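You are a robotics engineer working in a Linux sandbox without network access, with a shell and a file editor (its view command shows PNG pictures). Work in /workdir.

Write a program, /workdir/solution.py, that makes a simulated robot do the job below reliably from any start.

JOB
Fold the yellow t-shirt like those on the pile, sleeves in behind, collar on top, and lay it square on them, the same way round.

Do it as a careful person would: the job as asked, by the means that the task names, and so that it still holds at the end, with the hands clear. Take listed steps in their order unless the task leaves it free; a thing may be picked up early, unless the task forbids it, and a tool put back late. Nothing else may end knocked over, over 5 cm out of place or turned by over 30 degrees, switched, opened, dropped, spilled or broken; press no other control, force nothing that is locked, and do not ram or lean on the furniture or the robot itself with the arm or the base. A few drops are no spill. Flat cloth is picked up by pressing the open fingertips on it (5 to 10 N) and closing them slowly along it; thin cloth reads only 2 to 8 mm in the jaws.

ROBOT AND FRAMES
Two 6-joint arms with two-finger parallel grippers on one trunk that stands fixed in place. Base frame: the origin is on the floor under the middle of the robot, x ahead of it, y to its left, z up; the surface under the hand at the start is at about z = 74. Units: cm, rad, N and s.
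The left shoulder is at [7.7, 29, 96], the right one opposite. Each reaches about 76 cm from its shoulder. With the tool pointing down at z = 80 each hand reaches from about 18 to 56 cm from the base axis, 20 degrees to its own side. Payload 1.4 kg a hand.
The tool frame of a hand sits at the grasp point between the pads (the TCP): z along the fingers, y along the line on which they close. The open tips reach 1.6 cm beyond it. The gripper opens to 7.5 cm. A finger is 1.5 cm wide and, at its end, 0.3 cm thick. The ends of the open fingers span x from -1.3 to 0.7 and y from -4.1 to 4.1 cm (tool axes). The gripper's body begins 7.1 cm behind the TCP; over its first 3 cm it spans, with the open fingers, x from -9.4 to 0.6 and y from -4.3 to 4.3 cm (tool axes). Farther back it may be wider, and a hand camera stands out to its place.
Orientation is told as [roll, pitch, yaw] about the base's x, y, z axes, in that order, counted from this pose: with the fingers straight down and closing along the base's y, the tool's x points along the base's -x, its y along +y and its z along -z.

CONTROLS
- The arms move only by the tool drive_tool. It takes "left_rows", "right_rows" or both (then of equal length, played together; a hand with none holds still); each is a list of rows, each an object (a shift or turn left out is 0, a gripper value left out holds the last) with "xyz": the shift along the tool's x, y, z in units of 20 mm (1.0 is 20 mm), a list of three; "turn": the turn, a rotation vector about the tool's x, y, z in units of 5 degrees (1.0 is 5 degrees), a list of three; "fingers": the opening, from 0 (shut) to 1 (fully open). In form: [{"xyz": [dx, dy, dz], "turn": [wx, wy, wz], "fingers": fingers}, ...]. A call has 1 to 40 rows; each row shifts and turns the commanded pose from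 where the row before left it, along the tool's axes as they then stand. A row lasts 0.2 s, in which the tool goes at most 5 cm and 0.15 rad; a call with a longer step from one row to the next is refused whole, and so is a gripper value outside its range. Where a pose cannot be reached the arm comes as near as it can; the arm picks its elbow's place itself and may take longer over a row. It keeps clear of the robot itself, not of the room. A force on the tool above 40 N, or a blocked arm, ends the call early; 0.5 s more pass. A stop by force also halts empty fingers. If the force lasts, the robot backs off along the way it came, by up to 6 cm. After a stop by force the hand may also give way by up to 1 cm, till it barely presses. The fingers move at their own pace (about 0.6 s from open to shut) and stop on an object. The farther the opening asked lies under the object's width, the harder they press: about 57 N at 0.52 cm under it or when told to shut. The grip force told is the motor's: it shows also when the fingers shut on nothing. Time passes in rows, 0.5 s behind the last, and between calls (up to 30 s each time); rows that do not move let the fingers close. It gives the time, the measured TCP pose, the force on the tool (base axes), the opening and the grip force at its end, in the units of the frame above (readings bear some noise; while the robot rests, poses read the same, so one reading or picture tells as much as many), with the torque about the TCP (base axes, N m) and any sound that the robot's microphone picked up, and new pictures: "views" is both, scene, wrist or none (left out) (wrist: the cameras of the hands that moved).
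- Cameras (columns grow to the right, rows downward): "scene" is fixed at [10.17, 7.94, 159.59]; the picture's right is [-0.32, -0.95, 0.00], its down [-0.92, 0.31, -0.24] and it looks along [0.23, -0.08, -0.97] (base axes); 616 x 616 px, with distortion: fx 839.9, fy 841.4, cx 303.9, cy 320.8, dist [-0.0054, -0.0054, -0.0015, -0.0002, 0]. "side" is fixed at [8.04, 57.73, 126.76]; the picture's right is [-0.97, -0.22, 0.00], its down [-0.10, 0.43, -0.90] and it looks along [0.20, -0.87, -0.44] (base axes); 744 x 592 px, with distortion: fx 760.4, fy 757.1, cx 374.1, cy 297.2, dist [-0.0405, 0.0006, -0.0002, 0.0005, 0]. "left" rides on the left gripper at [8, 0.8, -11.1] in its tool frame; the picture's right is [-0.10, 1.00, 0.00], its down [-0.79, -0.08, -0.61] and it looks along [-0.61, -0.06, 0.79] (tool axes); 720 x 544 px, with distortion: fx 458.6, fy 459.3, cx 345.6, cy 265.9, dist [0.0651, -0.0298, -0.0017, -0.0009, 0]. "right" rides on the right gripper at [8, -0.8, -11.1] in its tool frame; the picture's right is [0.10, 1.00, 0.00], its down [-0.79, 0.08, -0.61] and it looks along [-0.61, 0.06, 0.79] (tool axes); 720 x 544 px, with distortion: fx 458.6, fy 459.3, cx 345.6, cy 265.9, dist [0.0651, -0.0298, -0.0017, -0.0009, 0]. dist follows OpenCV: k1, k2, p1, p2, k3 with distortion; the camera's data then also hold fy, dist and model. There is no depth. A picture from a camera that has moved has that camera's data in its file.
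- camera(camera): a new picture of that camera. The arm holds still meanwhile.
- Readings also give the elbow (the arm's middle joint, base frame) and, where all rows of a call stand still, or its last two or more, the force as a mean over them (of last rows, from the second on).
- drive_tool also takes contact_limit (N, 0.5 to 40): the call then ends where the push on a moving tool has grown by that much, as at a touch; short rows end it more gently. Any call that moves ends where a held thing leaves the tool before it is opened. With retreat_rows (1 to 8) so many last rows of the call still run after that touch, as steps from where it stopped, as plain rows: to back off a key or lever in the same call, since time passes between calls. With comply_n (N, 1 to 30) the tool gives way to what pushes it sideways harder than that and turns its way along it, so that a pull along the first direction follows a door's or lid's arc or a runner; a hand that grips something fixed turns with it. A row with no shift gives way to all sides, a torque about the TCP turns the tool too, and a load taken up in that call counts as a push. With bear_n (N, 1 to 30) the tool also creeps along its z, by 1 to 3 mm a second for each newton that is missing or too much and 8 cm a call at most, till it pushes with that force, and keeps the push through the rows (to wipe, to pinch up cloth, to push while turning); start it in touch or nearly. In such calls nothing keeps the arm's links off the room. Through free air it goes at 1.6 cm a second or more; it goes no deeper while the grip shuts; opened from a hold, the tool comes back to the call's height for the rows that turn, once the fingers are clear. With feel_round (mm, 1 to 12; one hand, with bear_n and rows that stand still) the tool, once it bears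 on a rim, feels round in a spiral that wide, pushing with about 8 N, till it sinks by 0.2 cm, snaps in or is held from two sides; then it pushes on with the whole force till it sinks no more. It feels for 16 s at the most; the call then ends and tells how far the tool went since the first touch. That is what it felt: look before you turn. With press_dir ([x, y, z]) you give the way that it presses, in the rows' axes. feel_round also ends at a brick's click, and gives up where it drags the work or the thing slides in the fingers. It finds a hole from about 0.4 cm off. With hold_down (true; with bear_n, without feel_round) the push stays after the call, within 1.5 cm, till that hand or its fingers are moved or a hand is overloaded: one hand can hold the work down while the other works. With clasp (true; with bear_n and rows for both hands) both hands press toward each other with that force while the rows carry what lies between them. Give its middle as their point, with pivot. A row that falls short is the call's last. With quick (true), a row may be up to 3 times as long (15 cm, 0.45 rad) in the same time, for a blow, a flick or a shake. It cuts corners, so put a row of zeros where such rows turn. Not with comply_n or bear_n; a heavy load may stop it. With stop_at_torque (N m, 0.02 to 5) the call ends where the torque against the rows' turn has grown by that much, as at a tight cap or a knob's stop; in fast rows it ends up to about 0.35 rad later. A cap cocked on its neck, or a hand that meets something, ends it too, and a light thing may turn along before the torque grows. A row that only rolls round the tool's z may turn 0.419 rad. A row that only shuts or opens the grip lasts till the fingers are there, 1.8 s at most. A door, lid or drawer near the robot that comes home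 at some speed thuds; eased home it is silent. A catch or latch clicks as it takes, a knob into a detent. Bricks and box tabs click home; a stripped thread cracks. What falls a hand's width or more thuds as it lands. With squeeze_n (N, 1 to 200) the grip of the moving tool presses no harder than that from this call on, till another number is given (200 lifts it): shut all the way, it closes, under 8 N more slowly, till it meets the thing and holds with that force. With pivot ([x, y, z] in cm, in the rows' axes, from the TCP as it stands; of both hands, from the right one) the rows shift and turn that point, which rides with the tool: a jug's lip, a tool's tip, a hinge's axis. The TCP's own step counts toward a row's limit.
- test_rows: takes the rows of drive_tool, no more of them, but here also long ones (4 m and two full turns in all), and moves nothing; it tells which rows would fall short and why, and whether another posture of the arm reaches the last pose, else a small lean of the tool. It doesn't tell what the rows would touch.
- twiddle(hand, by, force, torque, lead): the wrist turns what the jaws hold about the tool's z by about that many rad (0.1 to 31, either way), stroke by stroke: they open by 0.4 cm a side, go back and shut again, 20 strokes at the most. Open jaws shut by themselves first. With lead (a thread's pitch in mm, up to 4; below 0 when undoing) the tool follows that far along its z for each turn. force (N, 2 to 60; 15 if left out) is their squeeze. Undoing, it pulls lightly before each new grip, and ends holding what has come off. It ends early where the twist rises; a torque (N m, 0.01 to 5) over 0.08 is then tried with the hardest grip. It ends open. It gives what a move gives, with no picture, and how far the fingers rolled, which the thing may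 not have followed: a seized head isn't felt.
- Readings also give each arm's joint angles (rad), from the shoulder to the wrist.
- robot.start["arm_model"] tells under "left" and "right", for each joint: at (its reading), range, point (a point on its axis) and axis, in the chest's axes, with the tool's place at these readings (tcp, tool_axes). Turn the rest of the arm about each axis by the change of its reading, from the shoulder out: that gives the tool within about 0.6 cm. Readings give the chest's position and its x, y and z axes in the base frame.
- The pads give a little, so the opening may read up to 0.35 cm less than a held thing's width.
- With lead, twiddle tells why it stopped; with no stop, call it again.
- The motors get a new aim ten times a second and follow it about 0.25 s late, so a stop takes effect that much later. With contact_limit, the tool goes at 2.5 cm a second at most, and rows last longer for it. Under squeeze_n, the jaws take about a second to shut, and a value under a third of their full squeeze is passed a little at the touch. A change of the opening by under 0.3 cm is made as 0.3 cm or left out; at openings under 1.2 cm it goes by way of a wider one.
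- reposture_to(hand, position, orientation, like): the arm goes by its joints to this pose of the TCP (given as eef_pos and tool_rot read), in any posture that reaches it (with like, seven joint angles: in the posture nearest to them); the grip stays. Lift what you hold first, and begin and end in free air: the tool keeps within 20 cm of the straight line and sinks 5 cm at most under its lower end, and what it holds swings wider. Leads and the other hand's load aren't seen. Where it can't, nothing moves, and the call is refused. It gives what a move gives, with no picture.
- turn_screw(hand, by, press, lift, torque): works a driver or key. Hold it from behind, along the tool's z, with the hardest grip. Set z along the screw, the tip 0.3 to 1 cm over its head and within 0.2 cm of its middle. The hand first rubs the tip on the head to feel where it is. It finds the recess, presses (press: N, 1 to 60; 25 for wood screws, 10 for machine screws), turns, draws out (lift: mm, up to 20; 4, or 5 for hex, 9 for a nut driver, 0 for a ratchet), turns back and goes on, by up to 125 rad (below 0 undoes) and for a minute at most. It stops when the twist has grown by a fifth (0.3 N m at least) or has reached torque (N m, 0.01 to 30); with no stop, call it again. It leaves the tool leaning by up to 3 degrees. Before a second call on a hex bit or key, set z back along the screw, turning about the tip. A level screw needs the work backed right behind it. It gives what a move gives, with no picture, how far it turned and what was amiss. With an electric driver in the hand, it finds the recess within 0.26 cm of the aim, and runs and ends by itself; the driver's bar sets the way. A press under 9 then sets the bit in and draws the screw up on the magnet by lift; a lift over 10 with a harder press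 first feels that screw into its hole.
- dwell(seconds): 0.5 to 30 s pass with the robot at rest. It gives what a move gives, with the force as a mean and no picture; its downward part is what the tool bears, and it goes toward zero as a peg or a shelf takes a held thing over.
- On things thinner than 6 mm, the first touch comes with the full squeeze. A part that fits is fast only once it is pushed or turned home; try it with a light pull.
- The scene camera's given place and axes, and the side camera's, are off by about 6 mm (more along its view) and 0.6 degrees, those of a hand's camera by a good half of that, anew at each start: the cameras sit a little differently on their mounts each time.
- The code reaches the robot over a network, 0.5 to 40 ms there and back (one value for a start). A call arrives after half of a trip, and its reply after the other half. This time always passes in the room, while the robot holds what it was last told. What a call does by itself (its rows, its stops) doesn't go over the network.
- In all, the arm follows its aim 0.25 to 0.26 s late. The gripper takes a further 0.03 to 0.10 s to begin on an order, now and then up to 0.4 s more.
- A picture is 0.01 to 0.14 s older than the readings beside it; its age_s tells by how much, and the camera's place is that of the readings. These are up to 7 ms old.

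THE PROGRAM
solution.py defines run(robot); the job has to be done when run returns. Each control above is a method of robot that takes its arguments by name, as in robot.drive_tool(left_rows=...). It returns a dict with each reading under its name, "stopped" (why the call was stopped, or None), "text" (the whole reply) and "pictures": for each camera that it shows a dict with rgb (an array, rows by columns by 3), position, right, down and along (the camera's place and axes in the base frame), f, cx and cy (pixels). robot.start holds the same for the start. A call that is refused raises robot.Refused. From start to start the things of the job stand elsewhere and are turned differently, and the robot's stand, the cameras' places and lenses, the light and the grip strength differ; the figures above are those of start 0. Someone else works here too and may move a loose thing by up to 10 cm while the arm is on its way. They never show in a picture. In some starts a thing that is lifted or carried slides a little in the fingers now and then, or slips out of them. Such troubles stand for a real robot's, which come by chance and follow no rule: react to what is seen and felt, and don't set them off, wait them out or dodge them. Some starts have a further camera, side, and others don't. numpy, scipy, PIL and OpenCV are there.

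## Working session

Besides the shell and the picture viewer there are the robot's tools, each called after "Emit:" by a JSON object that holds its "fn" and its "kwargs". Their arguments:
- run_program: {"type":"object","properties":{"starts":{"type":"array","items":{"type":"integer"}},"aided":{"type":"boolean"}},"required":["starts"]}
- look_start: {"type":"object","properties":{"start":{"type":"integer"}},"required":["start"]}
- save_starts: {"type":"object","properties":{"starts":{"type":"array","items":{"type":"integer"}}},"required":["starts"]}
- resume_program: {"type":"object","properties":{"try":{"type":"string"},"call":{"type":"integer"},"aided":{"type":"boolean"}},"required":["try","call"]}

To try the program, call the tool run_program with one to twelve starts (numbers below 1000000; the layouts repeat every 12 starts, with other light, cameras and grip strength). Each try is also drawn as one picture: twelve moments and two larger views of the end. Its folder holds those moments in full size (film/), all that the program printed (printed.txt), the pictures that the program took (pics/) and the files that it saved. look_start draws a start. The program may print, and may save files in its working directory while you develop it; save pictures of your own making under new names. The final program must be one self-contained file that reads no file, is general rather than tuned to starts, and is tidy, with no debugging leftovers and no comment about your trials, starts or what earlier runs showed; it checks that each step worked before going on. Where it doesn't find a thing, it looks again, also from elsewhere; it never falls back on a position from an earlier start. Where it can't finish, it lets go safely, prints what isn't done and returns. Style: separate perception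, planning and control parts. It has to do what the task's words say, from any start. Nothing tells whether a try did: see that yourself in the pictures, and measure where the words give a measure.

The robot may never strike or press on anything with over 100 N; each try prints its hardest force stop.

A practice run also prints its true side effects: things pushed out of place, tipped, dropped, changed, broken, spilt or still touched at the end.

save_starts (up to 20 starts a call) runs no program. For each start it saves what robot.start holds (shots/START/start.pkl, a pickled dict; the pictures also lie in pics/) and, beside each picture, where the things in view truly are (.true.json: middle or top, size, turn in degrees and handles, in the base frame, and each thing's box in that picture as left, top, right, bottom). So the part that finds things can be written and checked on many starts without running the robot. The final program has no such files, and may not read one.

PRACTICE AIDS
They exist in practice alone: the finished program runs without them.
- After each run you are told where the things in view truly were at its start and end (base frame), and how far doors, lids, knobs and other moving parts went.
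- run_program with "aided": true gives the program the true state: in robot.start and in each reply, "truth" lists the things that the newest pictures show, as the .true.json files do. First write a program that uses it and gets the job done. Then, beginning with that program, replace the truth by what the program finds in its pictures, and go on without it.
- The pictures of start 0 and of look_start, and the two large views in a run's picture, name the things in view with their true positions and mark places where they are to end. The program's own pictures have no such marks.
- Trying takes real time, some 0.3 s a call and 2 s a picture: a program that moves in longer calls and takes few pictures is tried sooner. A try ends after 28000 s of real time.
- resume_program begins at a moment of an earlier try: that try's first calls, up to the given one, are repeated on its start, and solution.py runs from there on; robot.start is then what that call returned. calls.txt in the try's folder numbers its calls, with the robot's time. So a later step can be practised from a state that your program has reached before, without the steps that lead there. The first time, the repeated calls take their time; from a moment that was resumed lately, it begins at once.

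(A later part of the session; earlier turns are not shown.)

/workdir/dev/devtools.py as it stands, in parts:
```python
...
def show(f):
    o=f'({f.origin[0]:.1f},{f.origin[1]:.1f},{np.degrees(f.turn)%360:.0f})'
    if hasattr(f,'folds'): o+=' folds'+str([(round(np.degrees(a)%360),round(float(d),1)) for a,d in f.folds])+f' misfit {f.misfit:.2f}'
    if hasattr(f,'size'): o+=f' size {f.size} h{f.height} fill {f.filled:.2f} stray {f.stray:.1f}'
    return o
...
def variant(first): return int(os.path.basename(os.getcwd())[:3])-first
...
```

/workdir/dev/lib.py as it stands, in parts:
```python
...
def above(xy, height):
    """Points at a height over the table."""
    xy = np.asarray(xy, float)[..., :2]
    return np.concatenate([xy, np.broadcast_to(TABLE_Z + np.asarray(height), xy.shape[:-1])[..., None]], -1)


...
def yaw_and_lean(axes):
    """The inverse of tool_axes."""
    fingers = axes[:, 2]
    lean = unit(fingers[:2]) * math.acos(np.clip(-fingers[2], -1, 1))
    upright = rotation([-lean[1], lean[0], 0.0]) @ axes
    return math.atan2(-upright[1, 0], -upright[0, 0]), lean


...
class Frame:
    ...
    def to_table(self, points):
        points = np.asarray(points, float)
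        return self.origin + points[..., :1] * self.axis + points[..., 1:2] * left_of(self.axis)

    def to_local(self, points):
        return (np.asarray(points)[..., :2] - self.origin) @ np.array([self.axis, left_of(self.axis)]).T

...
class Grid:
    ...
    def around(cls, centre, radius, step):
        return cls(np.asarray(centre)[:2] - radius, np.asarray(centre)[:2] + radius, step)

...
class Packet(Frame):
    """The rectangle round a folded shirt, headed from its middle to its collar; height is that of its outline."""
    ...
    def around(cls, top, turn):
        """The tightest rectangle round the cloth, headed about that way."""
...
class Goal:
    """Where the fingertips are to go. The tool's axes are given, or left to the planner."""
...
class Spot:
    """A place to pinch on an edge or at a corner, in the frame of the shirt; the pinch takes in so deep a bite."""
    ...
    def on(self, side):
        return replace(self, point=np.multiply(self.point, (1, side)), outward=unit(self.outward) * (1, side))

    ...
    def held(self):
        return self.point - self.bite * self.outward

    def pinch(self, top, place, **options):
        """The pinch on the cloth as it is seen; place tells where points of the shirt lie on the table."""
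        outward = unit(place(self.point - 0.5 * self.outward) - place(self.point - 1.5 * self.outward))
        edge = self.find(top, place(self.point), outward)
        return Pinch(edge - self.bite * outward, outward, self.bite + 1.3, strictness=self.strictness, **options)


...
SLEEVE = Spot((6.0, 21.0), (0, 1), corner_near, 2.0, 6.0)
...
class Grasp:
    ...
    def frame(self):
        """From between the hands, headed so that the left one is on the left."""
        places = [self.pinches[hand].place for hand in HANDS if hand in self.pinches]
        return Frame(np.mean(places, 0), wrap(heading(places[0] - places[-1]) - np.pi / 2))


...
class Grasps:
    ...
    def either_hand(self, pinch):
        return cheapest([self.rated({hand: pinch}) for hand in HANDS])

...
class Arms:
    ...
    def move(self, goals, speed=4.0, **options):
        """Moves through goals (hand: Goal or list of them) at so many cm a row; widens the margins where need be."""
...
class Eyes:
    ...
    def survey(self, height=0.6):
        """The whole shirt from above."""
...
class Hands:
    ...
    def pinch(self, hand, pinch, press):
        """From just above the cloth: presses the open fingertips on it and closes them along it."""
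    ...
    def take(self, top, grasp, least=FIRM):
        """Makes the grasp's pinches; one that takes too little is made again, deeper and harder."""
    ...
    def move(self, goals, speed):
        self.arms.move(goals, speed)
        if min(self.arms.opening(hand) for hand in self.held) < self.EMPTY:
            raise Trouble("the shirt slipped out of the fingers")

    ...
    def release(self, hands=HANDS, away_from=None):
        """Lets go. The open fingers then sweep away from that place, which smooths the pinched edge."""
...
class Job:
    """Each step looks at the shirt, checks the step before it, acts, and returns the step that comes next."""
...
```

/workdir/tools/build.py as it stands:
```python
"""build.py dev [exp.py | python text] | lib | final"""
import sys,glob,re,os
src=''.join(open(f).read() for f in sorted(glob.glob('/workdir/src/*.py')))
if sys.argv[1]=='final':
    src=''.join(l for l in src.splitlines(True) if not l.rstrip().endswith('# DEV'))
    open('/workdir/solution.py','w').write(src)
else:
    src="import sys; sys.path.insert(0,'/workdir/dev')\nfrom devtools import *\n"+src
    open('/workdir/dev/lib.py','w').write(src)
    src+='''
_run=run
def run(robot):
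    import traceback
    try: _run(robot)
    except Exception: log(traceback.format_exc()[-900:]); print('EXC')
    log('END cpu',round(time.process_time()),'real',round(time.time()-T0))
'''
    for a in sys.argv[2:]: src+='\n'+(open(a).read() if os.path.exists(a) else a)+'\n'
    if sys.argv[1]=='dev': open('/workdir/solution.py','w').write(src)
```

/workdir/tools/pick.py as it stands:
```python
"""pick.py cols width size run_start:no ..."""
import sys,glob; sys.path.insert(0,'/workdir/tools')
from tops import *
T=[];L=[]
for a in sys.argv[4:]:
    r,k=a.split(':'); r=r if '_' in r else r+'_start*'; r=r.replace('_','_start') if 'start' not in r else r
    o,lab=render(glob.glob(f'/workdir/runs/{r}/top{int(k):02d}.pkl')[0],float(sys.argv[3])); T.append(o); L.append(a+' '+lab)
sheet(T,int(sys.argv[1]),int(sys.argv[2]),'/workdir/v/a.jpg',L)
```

View /workdir/v/a.jpg

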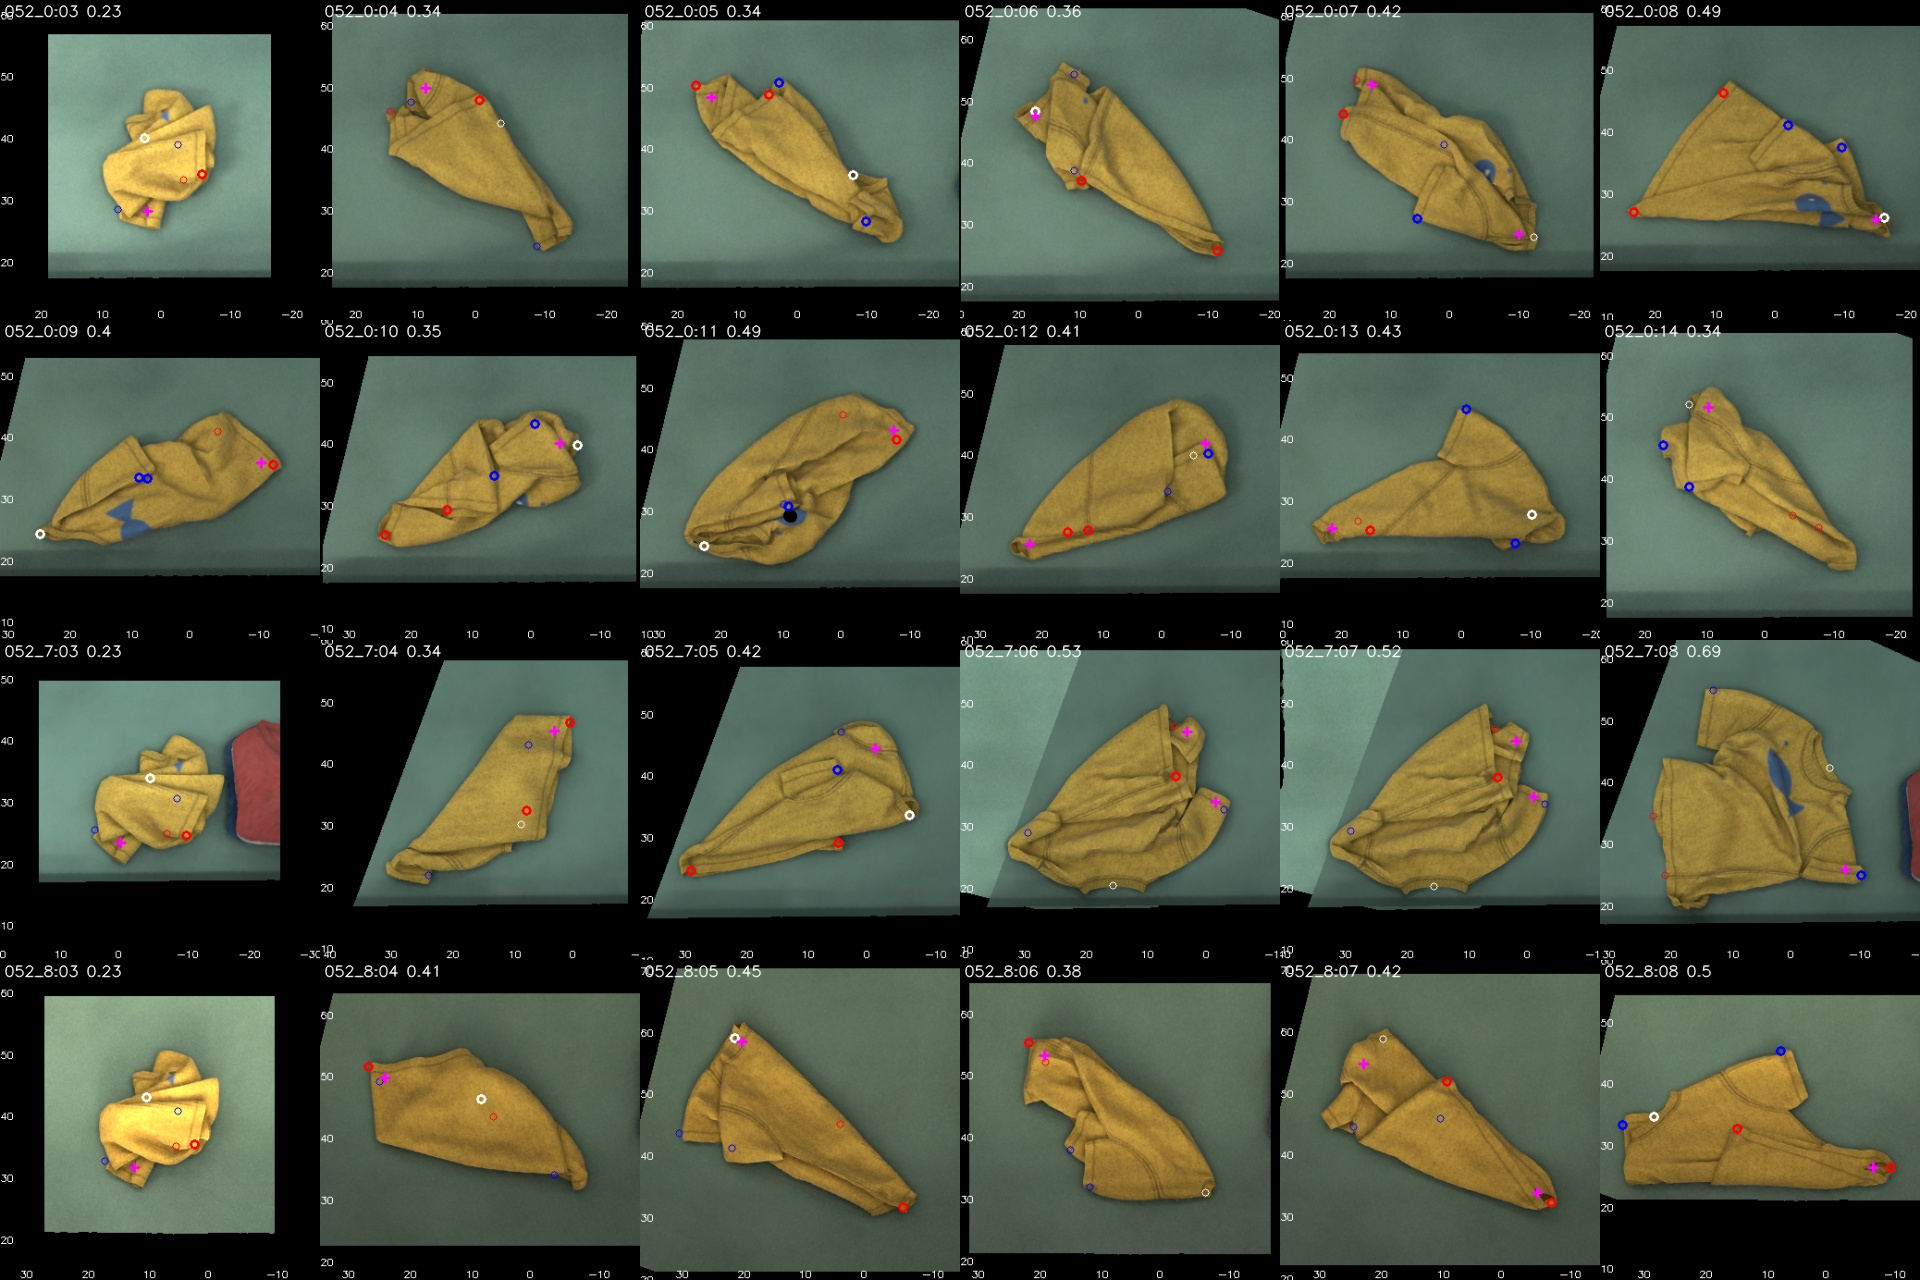

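```bash
cd /workdir && python3 tools/pick.py 8 240 60 052_2:06 052_2:07 052_2:08 052_2:09 052_2:11 052_2:13 052_2:14 052_2:15 052_3:06 052_3:07 052_3:09 052_3:10 052_3:16 052_3:17 052_3:18 052_3:19 052_9:07 052_9:08 052_9:09 052_9:10 052_9:11 052_9:12 052_10:06 052_10:07 052_11:06 052_11:07 052_11:08 052_11:09 052_11:10 052_11:11 052_11:12 052_11:13 052_8:12 052_8:13 052_8:14 052_8:15 052_8:16 052_8:17 052_8:19 052_8:21; for s in 2 3 11; do echo == $s; grep -E "LAYOUT|HELD|GAP|FLAT|TROUB|lane|weak" runs/052_start$s/log.txt | sed -n '3,40p' | cut -c1-190 | grep -v "HELD \[0...\] 0.0"; done
```

```text
== 2
  lane (25.5,13.5,0) 0.5
  HELD [0.25, 0.19] 36.8
  GAP 36.8 46.3
  LAYOUT (27.5,15.5,46) folds[(136, 3.5)] misfit 0.58 None -1 [('side', 3.5, 1.6), ('shoulders', 7.0, 0.9)]
  lane (36.0,37.5,300) 10.7
  weak right 0.0
  weak right 0.0
  HELD [0.19, 0.37] 24.9
  GAP 24.9 30.2
  LAYOUT (44.1,27.4,9) folds[(119, 16.0)] misfit 0.81 [50.2 27.6] 1 [('side', 3.5, 1.4)]
  lane (25.5,7.5,0) 9.4
  weak left 0.0
  weak left 0.0
  HELD [0.22, 0.19] 27.3
  GAP 27.3 33.4
  LAYOUT (38.8,9.6,301) folds[(236, 11.8)] misfit 1.11 [44.1  2.3] 1 [('shoulders', 0.0, 0.9)]
  lane (31.5,9.0,10) 4.0
  HELD [0.22, 0.22] 27.1
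  GAP 27.1 31.6
  FLAT (41.7,16.9,181) folds[] misfit 2.04 [91.  5.] None
  LAYOUT (39.4,14.0,195) folds[(359, 10.5)] misfit 0.63 None -1 [('shoulders', 0.0, 0.1), ('hem', 2.0, 0.8), ('side', 3.5, 2.4)]
  lane (31.5,9.0,10) 4.0
  HELD [0.28, 0.31] 33.2
  GAP 33.2 35.6
  FLAT (41.0,13.5,111) folds[] misfit 1.86 [1. 9.] None
  LAYOUT (37.2,10.3,188) folds[(1, 6.1)] misfit 0.31 None 1 [('side', 3.5, 4.5), ('hem', 7.0, 0.4)]
  lane (34.5,40.5,310) 8.7
  HELD [0.15, 0.28] 23.6
  GAP 23.6 33.5
  LAYOUT (44.3,32.0,229) folds[(262, 16.3)] misfit 0.62 [39.4 25.7] 1 [('side', 3.5, 2.3), ('shoulders', 7.0, 0.8)]
  lane (34.5,40.5,310) 8.7
  HELD [0.19, 0.19] 28.6
  GAP 28.6 32.9
  LAYOUT (42.8,19.8,78) folds[(328, -1.5)] misfit 0.65 [31.8 13.2] -1 [('hem', 2.0, 3.1), ('side', 3.5, 3.4), ('hem', 7.0, 1.7), ('side', 3.5, 0.5)]
  lane (25.5,6.0,0) 21.9
  HELD [0.25, 0.22] 24.1
  GAP 24.1 28.6
== 3
  lane (27.0,12.0,0) 0.6
  HELD [0.22, 0.22] 38.6
  GAP 38.6 45.7
  LAYOUT (32.5,11.5,318) folds[(223, 7.2)] misfit 0.60 [37.9  7.2] 1 [('shoulders', 0.0, 0.9)]
  lane (28.5,4.5,0) 3.9
  HELD [0.18, 0.18] 20.0
  GAP 20.0 25.8
  FLAT (42.7,7.6,179) folds[] misfit 0.42 [56.  0.] None
  LAYOUT (42.5,7.6,178) folds[(274, 13.6)] misfit 0.52 None -1 [('shoulders', 0.0, 0.5), ('hem', 2.0, 0.6), ('side', 3.5, 3.6)]
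  lane (25.5,0.0,0) 1.4
  HELD [0.18, 0.22] 24.1
  GAP 24.1 29.8
  LAYOUT (42.5,-4.2,355) folds[(312, 15.7)] misfit 1.09 [48.8 -4.9] 1 [('shoulders', 0.0, 1.2), ('hem', 2.0, 0.5), ('side', 3.5, 3.8), ('side', 3.5, 1.7)]
  lane (28.5,4.5,0) 3.9
  HELD [0.22, 0.3] 14.2
  GAP 14.2 14.8
  FLAT (39.6,6.5,163) folds[] misfit 2.11 [0. 0.] None
  LAYOUT (44.4,10.4,225) folds[(196, 1.0)] misfit 1.19 None -1 []
  HELD [0.3] 0.0
  lane (27.0,12.0,0) 0.6
  HELD [0.22, 0.33] 35.9
  GAP 35.9 46.8
  LAYOUT (30.7,10.2,37) folds[(143, 5.6)] misfit 0.52 None -1 [('side', 3.5, 3.3), ('shoulders', 7.0, 0.9)]
  lane (25.5,0.0,0) 8.4
  HELD [0.22, 0.18] 25.3
  GAP 25.3 33.2
  LAYOUT (38.1,1.9,75) folds[(106, 15.2)] misfit 0.70 [40.5  8.4] 1 [('hem', 2.0, 2.8), ('shoulders', 7.0, 2.2), ('side', 3.5, 1.1)]
  lane (25.5,0.0,0) 1.4
  HELD [0.18, 0.18] 15.4
  GAP 15.4 19.0
  LAYOUT (42.7,-3.1,345) folds[(278, 6.8)] misfit 0.94 [51.  2.] 1 [('hem', 2.0, 1.7), ('side', 3.5, 1.7)]
  lane (25.5,0.0,0) 1.4
  HELD [0.22, 0.15] 12.4
  GAP 12.4 18.6
  LAYOUT (44.9,-4.5,353) folds[(267, 8.2)] misfit 0.86 [51.4  0.1] 1 [('shoulders', 0.0, 2.4), ('side', 3.5, 1.5)]
== 11
  lane (25.5,31.5,0) 1.5
  HELD [0.24, 0.21] 39.5
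  GAP 39.5 43.2
  LAYOUT (31.6,32.9,42) folds[(139, 7.6)] misfit 0.61 None -1 [('side', 3.5, 1.6)]
  lane (36.0,40.5,300) 11.3
  HELD [0.21, 0.21] 27.0
  GAP 27.0 33.1
  LAYOUT (43.8,29.3,20) folds[(94, 15.5)] misfit 0.67 [51.4 29.8] 1 [('hem', 2.0, 0.3), ('side', 3.5, 3.1)]
  lane (27.0,25.5,350) 2.0
  HELD [0.21, 0.24] 25.1
  GAP 25.1 31.0
  LAYOUT (44.8,21.6,342) folds[(272, 13.5)] misfit 0.67 [52.1 20.4] 1 [('hem', 2.0, 0.5)]
  lane (27.0,25.5,350) 2.0
  HELD [0.17, 0.21] 25.4
  GAP 25.4 31.6
  LAYOUT (45.0,20.6,340) folds[(275, 13.5)] misfit 0.79 [52.4 19.6] 1 [('hem', 2.0, 0.5)]
  lane (27.0,25.5,350) 2.0
  weak left 0.0
  HELD [0.21, 0.21] 25.8
  GAP 25.8 31.6
  LAYOUT (44.5,20.6,341) folds[(274, 13.4)] misfit 0.77 [51.8 19.8] 1 [('hem', 2.0, 0.5)]
  lane (27.0,25.5,350) 2.0
  weak left 0.1
  HELD [0.14, 0.21] 25.6
  GAP 25.6 31.4
  LAYOUT (45.3,21.3,354) folds[(90, 14.7)] misfit 0.80 [52. 18.] 1 [('hem', 2.0, 0.4), ('side', 3.5, 3.4)]
  lane (24.0,18.0,0) 15.5
  HELD [0.21, 0.24] 28.1
  GAP 28.1 33.1
  lane (25.5,31.5,0) 1.5
  HELD [0.38, 0.21] 38.3
  GAP 38.3 43.2
  LAYOUT (28.5,35.4,45) folds[(136, 4.3)] misfit 0.45 None -1 [('side', 3.5, 1.5)]
  lane (36.0,40.5,300) 11.3
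  HELD [0.17, 0.17] 26.5
  GAP 26.5 33.9
```

View /workdir/v/a.jpg

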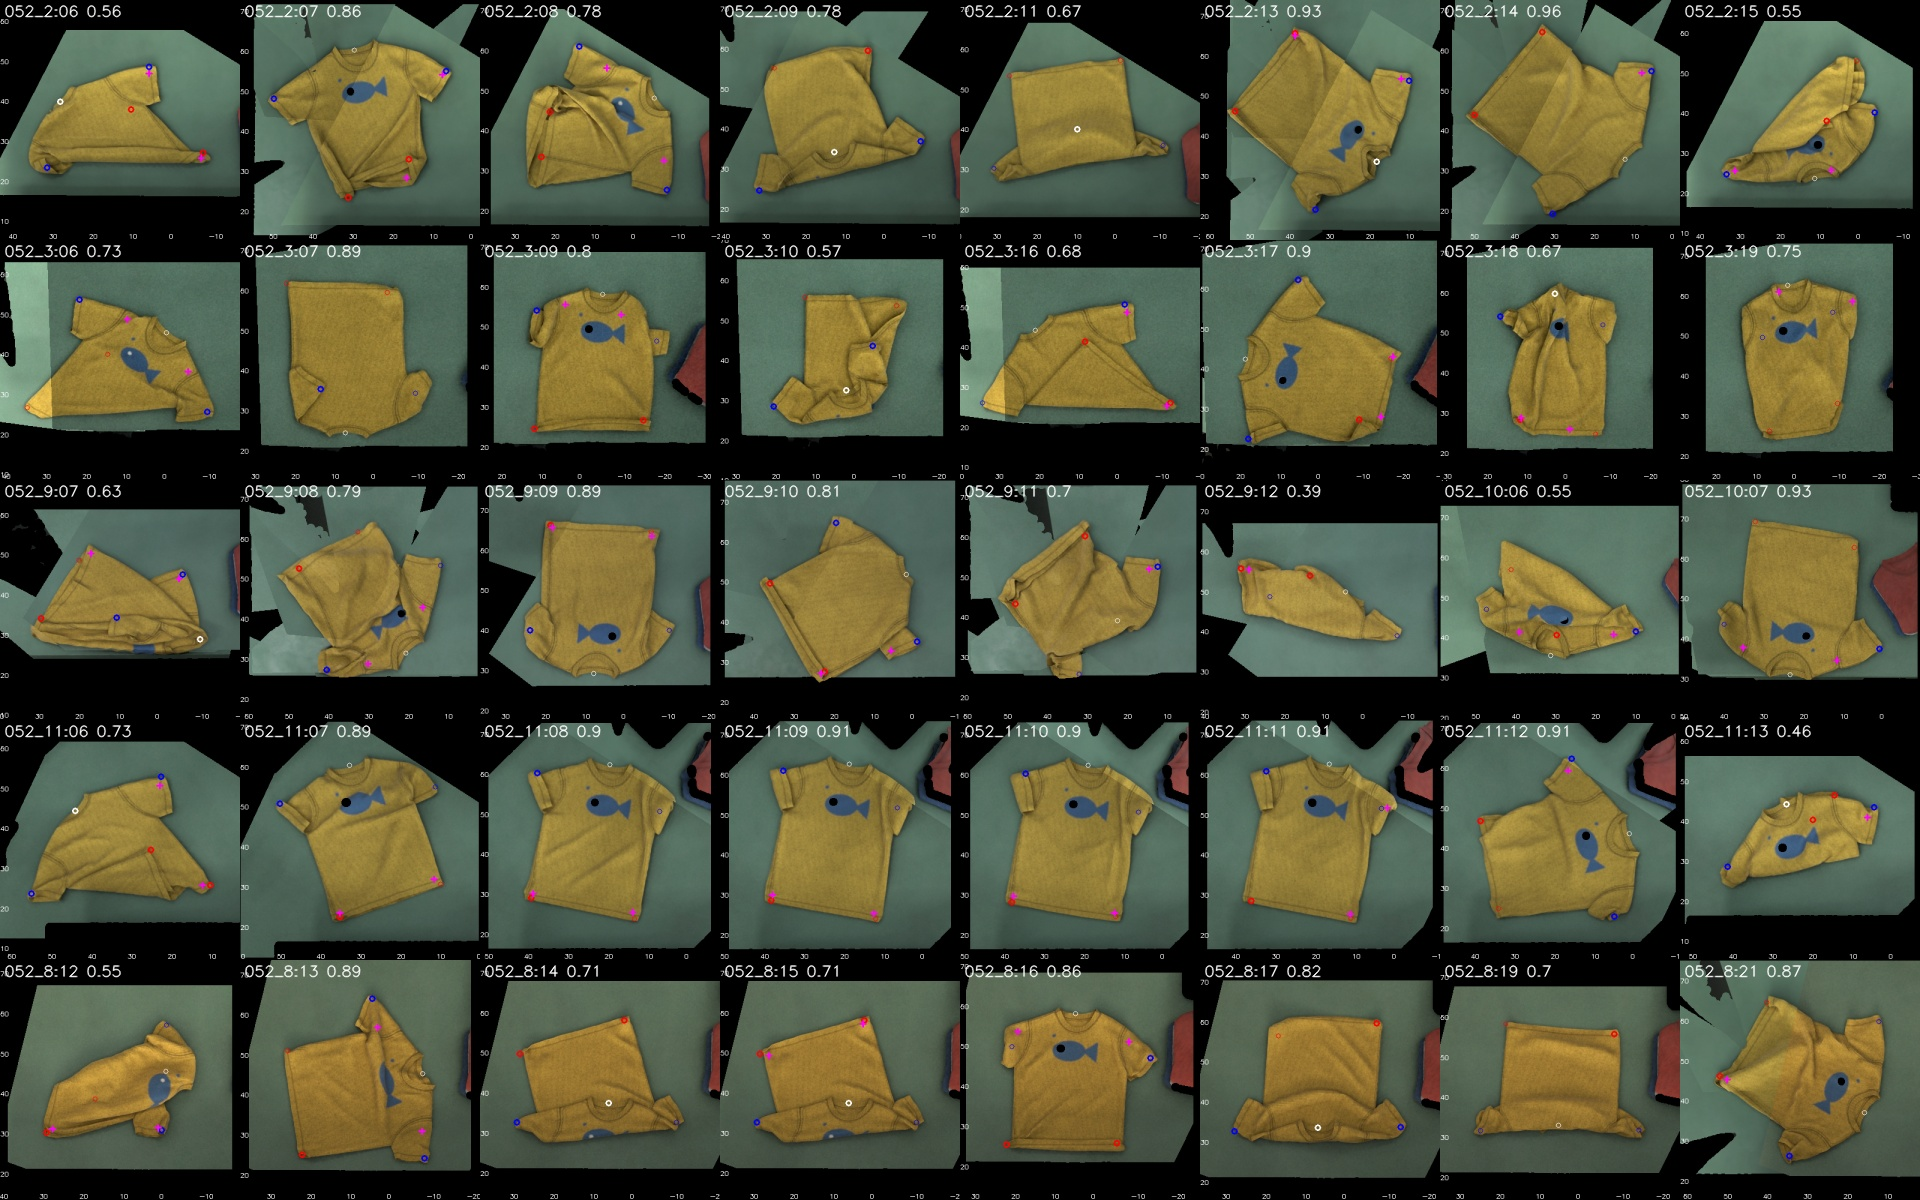

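```bash
cd /workdir && python3 tools/pick.py 6 320 48 052_1:11 052_1:12 052_1:13 052_1:14 052_1:16 052_5:16 052_4:09 052_4:10 052_4:11 052_4:12 052_4:13 052_6:07 052_5:10 052_5:11 052_5:12 052_5:13 052_5:14 052_6:08 052_6:09 052_6:10 052_6:11 052_6:12 052_6:13 052_6:23; for s in 1 4 5 6; do echo == $s; grep -E "FLAT|FLAP|STRIP|HALVE|PACKET|TROUB|weak|PILE" runs/052_start$s/log.txt | cut -c1-190 ; done
```

```text
== 1
  PILE (33.4,-22.2,357) size [18.7 17. ] h5.0 fill 0.94 stray 0.1
  weak left 0.0
  FLAT (42.6,12.6,182) folds[] misfit 0.80 [52. 41.] None
  FLAT (44.7,12.6,182) folds[] misfit 0.34 [54. 55.] None
  FLAP [ 6.5 21.6]
  FLAP [-17.   14.1]
  FLAP [  8.2 -22. ]
  STRIP (45.4,13.2,183) size [39.3 20.1] h0.6 fill 0.86 stray 1.1
  HALVE 32.2
  PILE (33.3,-22.5,359) size [18.6 17. ] h5.0 fill 0.94 stray 0.3
  PACKET (33.5,11.9,170) size [19.2 21.7] h1.5 fill 0.94 stray 0.5
  TROUBLE the shirt is not folded neatly
== 4
  PILE (36.1,-36.7,5) size [19.  17.2] h5.0 fill 0.94 stray 0.2
  FLAT (41.6,0.7,184) folds[] misfit 0.21 [46. 38.] None
  FLAP [ 9.1 21.7]
  weak right 0.0
  FLAP [-17.   14.1]
  FLAP [  5.9 -19.4]
  FLAP [-17.  -14.1]
  STRIP (42.7,0.3,182) size [37.7 20.7] h0.6 fill 0.92 stray 0.8
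  TROUBLE the sides are not folded in neatly
  FLAT (37.3,-4.0,188) folds[] misfit 2.33 [90. 43.] None
  weak left 0.0
== 5
  PILE (29.3,-39.5,2) size [18.9 17.6] h5.0 fill 0.94 stray 0.2
  FLAT (42.3,-0.2,182) folds[] misfit 0.30 [57. 26.] None
  FLAP [ 7.9 22.5]
  FLAP [  6.7 -20.1]
  FLAP [-17.  -14.1]
  FLAP [-17.   14.1]
  STRIP (43.7,-0.4,181) size [38.8 19. ] h0.6 fill 0.91 stray 0.7
  HALVE 31.6
  PILE (29.3,-39.6,2) size [18.9 17.7] h5.0 fill 0.94 stray 0.3
  PACKET (32.8,-0.1,166) size [18.1 20.9] h1.5 fill 0.84 stray 0.8
  weak left 0.0
  weak left 0.0
  TROUBLE a move ended early: stopped in row 18 (left hand): the force on the tool passed its limit at 40 N (the readings are from after the stop); the commanded pose is now the measured one
== 6
  PILE (49.6,-23.7,340) size [18.6 16.8] h5.0 fill 0.94 stray 0.2
  TROUBLE the shirt slipped out of the fingers
  FLAT (47.0,8.0,172) folds[] misfit 0.54 [39. 28.] None
  FLAP [ 5.5 19.6]
  FLAP [-17.   14.1]
  FLAP [  8.7 -19.4]
  FLAP [-17.  -14.1]
  STRIP (48.8,7.6,171) size [37.2 21.6] h0.6 fill 0.92 stray 1.1
  TROUBLE the sides are not folded in neatly
  weak right 0.0
  FLAT (45.3,6.5,169) folds[] misfit 0.89 [18. 17.] None
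  FLAT (47.3,5.2,171) folds[] misfit 0.99 [34. 22.] None
  FLAT (47.7,7.0,169) folds[] misfit 0.31 [41. 41.] None
  FLAP [ 5.6 19.6]Traceback (most recent call last):
  File "/workdir/tools/pick.py", line 7, in <module>
    o,lab=render(glob.glob(f'/workdir/runs/{r}/top{int(k):02d}.pkl')[0],float(sys.argv[3])); T.append(o); L.append(a+' '+lab)
                 ~~~~~~~~~~~~~~~~~~~~~~~~~~~~~~~~~~~~~~~~~~~~~~~~~~~^^^
IndexError: list index out of range
```

View /workdir/v/a.jpg

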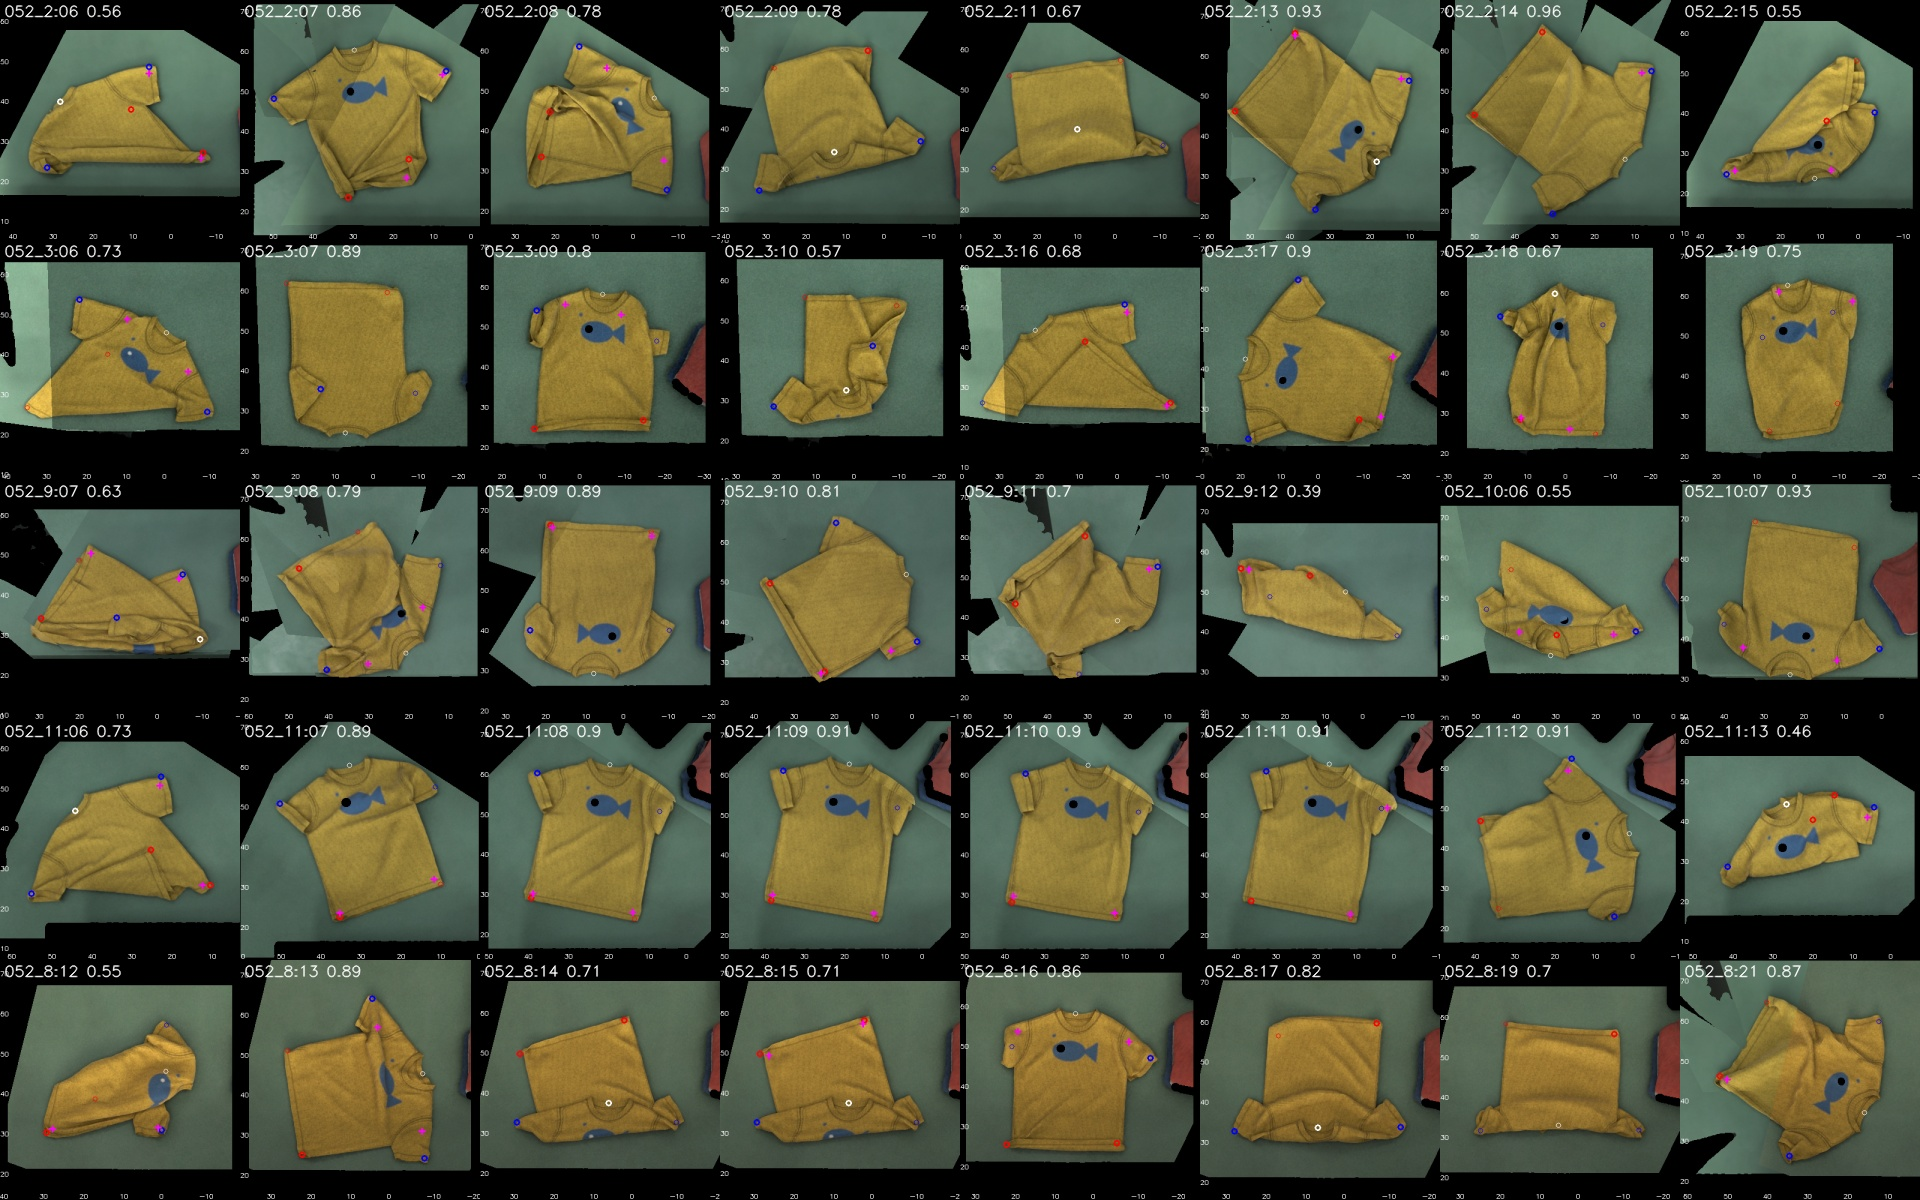

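```bash
cd /workdir && python3 tools/pick.py 6 320 48 052_1:11 052_1:12 052_1:13 052_1:14 052_1:16 052_5:16 052_4:09 052_4:10 052_4:11 052_4:12 052_4:13 052_6:07 052_5:10 052_5:11 052_5:12 052_5:13 052_5:14 052_6:08 052_6:09 052_6:10 052_6:11 052_6:12 052_6:19 052_6:21
```

```text
(no output)
```

View /workdir/v/a.jpg

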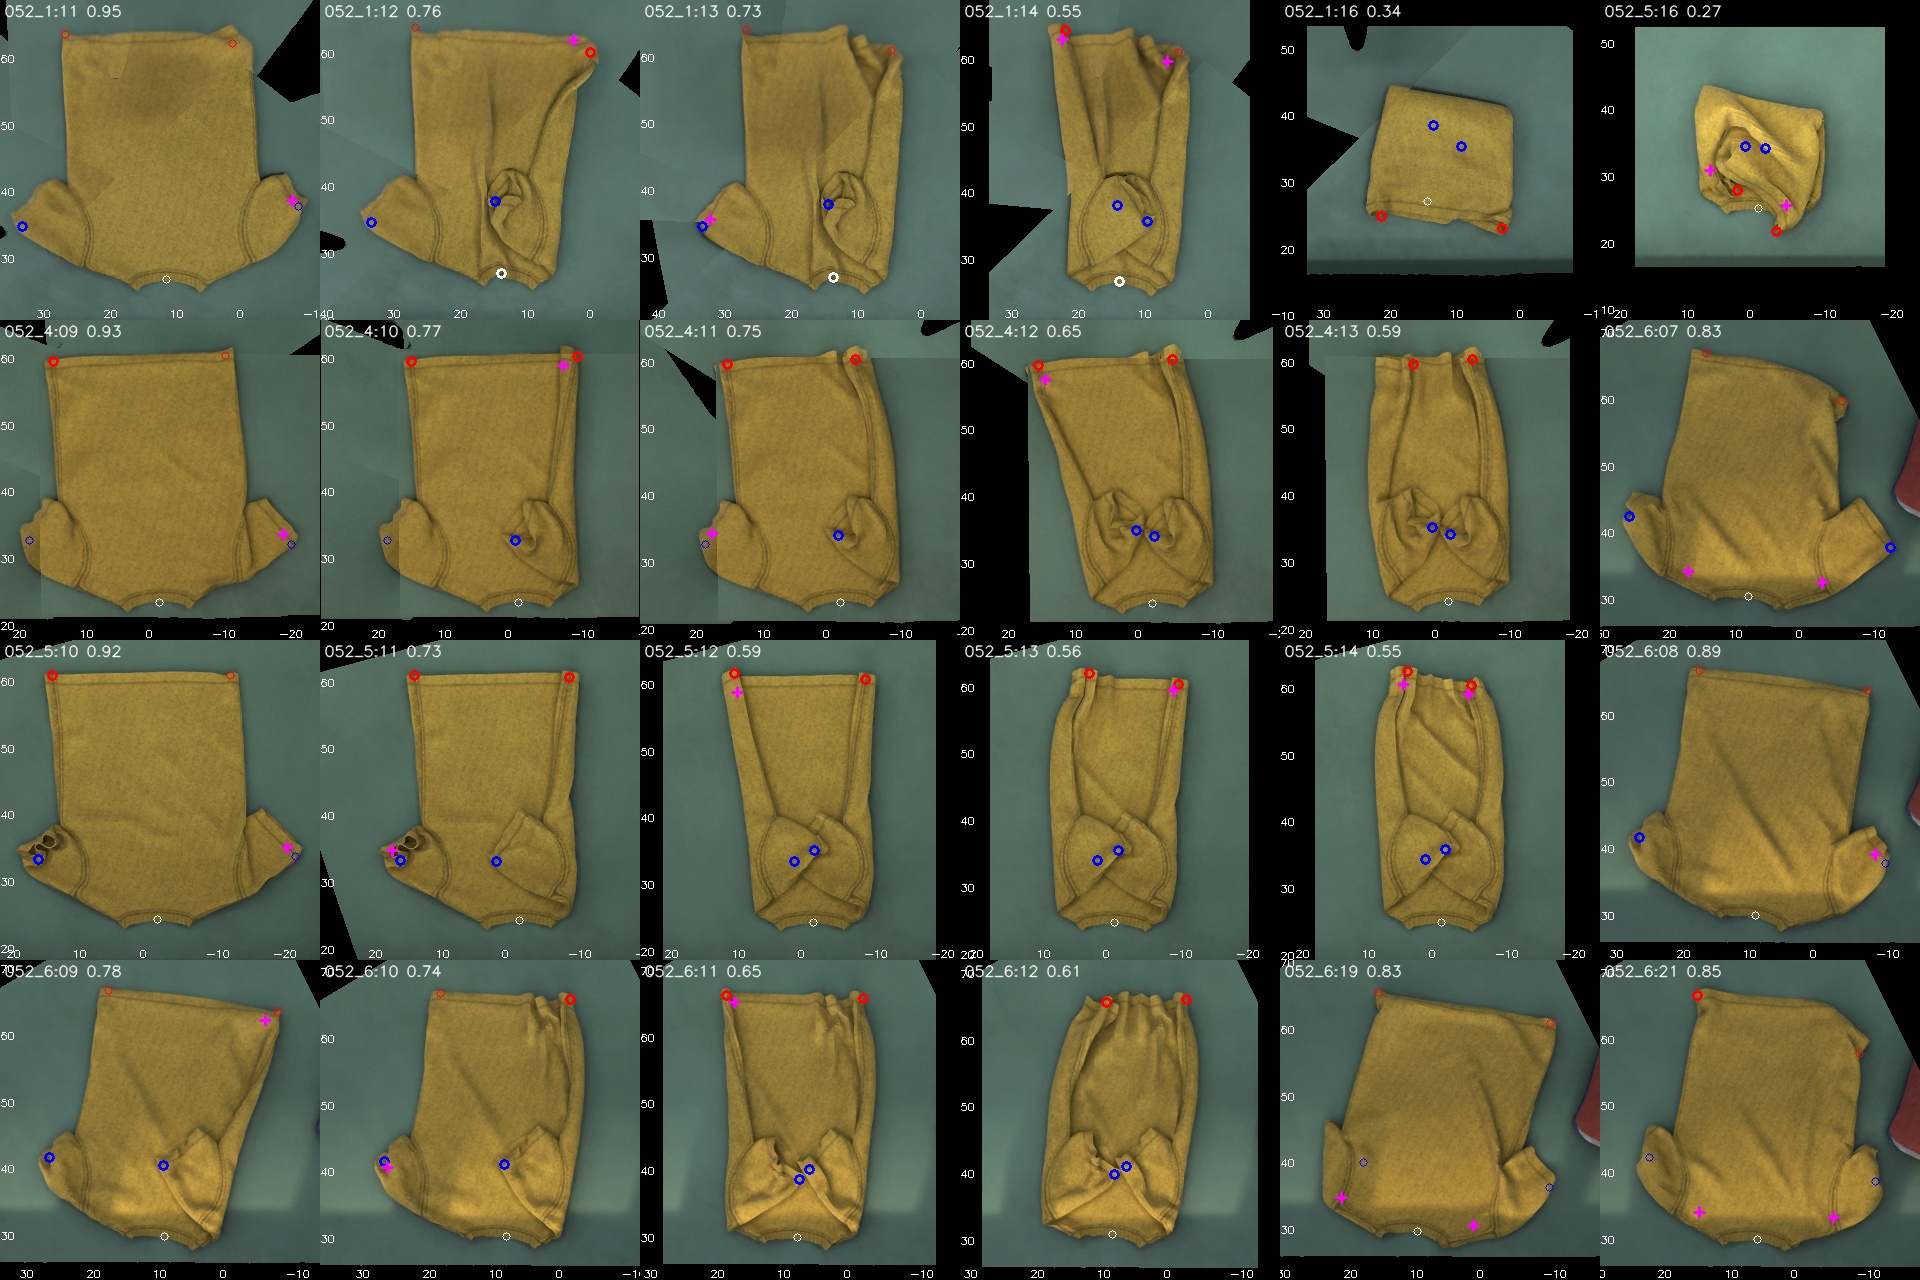

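```bash
cd /workdir && cat > exp/p2.py <<'EOF'
# (u, bite, line, extra, lean) for side +1, -1
V=[((-16.5,1.8,7.7,3.0,0.6),(-16.5,1.8,7.7,1.0,0.6)),
   ((-12.0,1.8,7.7,3.0,0.6),(-8.0,1.8,8.0,3.0,0.6)),
   ((-16.5,1.5,7.7,5.0,0.0),(-14.0,1.8,7.7,3.0,0.0))][variant(53)%3]
def flap(job,top,body,spot,line,extra,lean):
    grasp=job.grasps.either_hand(spot.pinch(top,body.to_table)); (hand,pinch),=grasp.pinches.items()
    job.hands.take(top,grasp); yaw=job.hands.held[hand]+grasp.frame.turn
    u,v0=body.to_local(pinch.place); side=np.sign(v0); v0=abs(v0); r=v0-line; v1=2*line-v0+1.3; H=r+extra; vp=max(v0-H+0.5,v1+0.5)
    pts=np.array([(u,side*v,z) for v,z in ((v0-0.35*(v0-vp),0.55*H),(vp,H),(v1+0.25*(vp-v1),0.65*H),(v1,2.0))])
    job.hands.move({hand:[Goal(t,yaw=yaw,lean=lean*pinch.outward+1e-3) for t in above(body.to_table(pts),pts[:,2])]},2.0)
    log('  lean',np.degrees(yaw_and_lean(job.arms.told[hand][1])[1]))
    job.hands.release(away_from=pinch.place)
def fold_side(job,top=None):
    body=job.expected
    for side,(u,bite,line,extra,lean) in zip((1,-1),V):
        flap(job,top,body,Spot((u,14.1),(0,1),edge_at,bite,6.0).on(side),line,extra,lean); top=job.eyes.survey()
    for side in (1,-1):
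        cloth=body.to_local(top.points); c=cloth[cloth[:,0]>-2]
        flap(job,top,body,replace(SLEEVE.on(side),point=c[(side*c[:,1]).argmax()]),8.0,-1.0,0.6); top=job.eyes.survey()
    log('  STRIP',show(Packet.around(top,body.turn)))
Job.fold_side=fold_side
EOF
python3 tools/build.py dev exp/p2.py
```

```text
(no output)
```

Emit:
{"fn": "resume_program", "kwargs": {"try": "052_start5", "call": 230, "aided": true}}

```text
start 5: the program ran to its end; ended at 434 s after 59 calls; force stops 0; side effects: none; picture: runs/053_start5/film.png
truly, at the start (base frame, cm): yellow t-shirt middle [38.1, -11.4, 76.2], its own corners (two of the hem, then the upper outer ends) [[31.6, -14.7, 75.7], [32.6, -11.6, 74.1], [37.8, -14.3, 74.1], [35.1, -0.2, 74.1]], the middle of its top edge [41.9, -10.6, 74.4], 24% lying open; folded red t-shirt middle [29.7, -39.1, 79.1], turned -88.0 degrees; folded white t-shirt middle [29.7, -39.6, 77.0], turned -87.0 degrees; folded blue t-shirt middle [30.2, -39.1, 75.0], turned -90.0 degrees
truly, at the end (base frame, cm): yellow t-shirt middle [43.1, -0.4, 74.9], its own corners (two of the hem, then the upper outer ends) [[61.1, 2.1, 75.5], [60.1, -4.7, 76.0], [34.7, 0.3, 75.3], [37.5, -4.3, 75.1]], the middle of its top edge [25.7, -0.6, 74.2], 51% lying open; folded red t-shirt middle [29.7, -39.1, 79.1], turned -88.0 degrees; folded white t-shirt middle [29.7, -39.6, 77.0], turned -87.0 degrees; folded blue t-shirt middle [30.2, -39.1, 75.0], turned -90.0 degrees
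```

Emit:
{"fn": "resume_program", "kwargs": {"try": "052_start5", "call": 230, "aided": true}}

```text
start 5: the program ran to its end; ended at 431 s after 59 calls; force stops 0; side effects: none; picture: runs/054_start5/film.png
truly, at the start (base frame, cm): yellow t-shirt middle [38.1, -11.4, 76.2], its own corners (two of the hem, then the upper outer ends) [[31.6, -14.7, 75.7], [32.6, -11.6, 74.1], [37.8, -14.3, 74.1], [35.1, -0.2, 74.1]], the middle of its top edge [41.9, -10.6, 74.4], 24% lying open; folded red t-shirt middle [29.7, -39.1, 79.1], turned -88.0 degrees; folded white t-shirt middle [29.7, -39.6, 77.0], turned -87.0 degrees; folded blue t-shirt middle [30.2, -39.1, 75.0], turned -90.0 degrees
truly, at the end (base frame, cm): yellow t-shirt middle [42.4, 0.6, 74.9], its own corners (two of the hem, then the upper outer ends) [[60.4, 9.5, 75.3], [58.6, -1.2, 75.9], [34.4, 2.1, 75.4], [39.2, 0.1, 74.7]], the middle of its top edge [24.9, 0.8, 74.2], 53% lying open; folded red t-shirt middle [29.7, -39.1, 79.1], turned -88.0 degrees; folded white t-shirt middle [29.7, -39.6, 77.0], turned -87.0 degrees; folded blue t-shirt middle [30.2, -39.1, 75.0], turned -90.0 degrees
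```

Emit:
{"fn": "resume_program", "kwargs": {"try": "052_start5", "call": 230, "aided": true}}

```text
start 5: the program ran to its end; ended at 585 s after 149 calls; force stops 0; side effects: none; picture: runs/055_start5/film.png
truly, at the start (base frame, cm): yellow t-shirt middle [38.1, -11.4, 76.2], its own corners (two of the hem, then the upper outer ends) [[31.6, -14.7, 75.7], [32.6, -11.6, 74.1], [37.8, -14.3, 74.1], [35.1, -0.2, 74.1]], the middle of its top edge [41.9, -10.6, 74.4], 24% lying open; folded red t-shirt middle [29.7, -39.1, 79.1], turned -88.0 degrees; folded white t-shirt middle [29.7, -39.6, 77.0], turned -87.0 degrees; folded blue t-shirt middle [30.2, -39.1, 75.0], turned -90.0 degrees
truly, at the end (base frame, cm): yellow t-shirt middle [45.5, 0.7, 74.9], its own corners (two of the hem, then the upper outer ends) [[62.6, 2.0, 75.6], [64.1, -3.1, 75.1], [37.9, -3.9, 76.3], [38.7, 0.4, 76.0]], the middle of its top edge [28.1, 0.0, 74.2], 52% lying open; folded red t-shirt middle [29.7, -39.1, 79.1], turned -88.0 degrees; folded white t-shirt middle [29.7, -39.6, 77.0], turned -87.0 degrees; folded blue t-shirt middle [30.2, -39.1, 75.0], turned -90.0 degrees
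```

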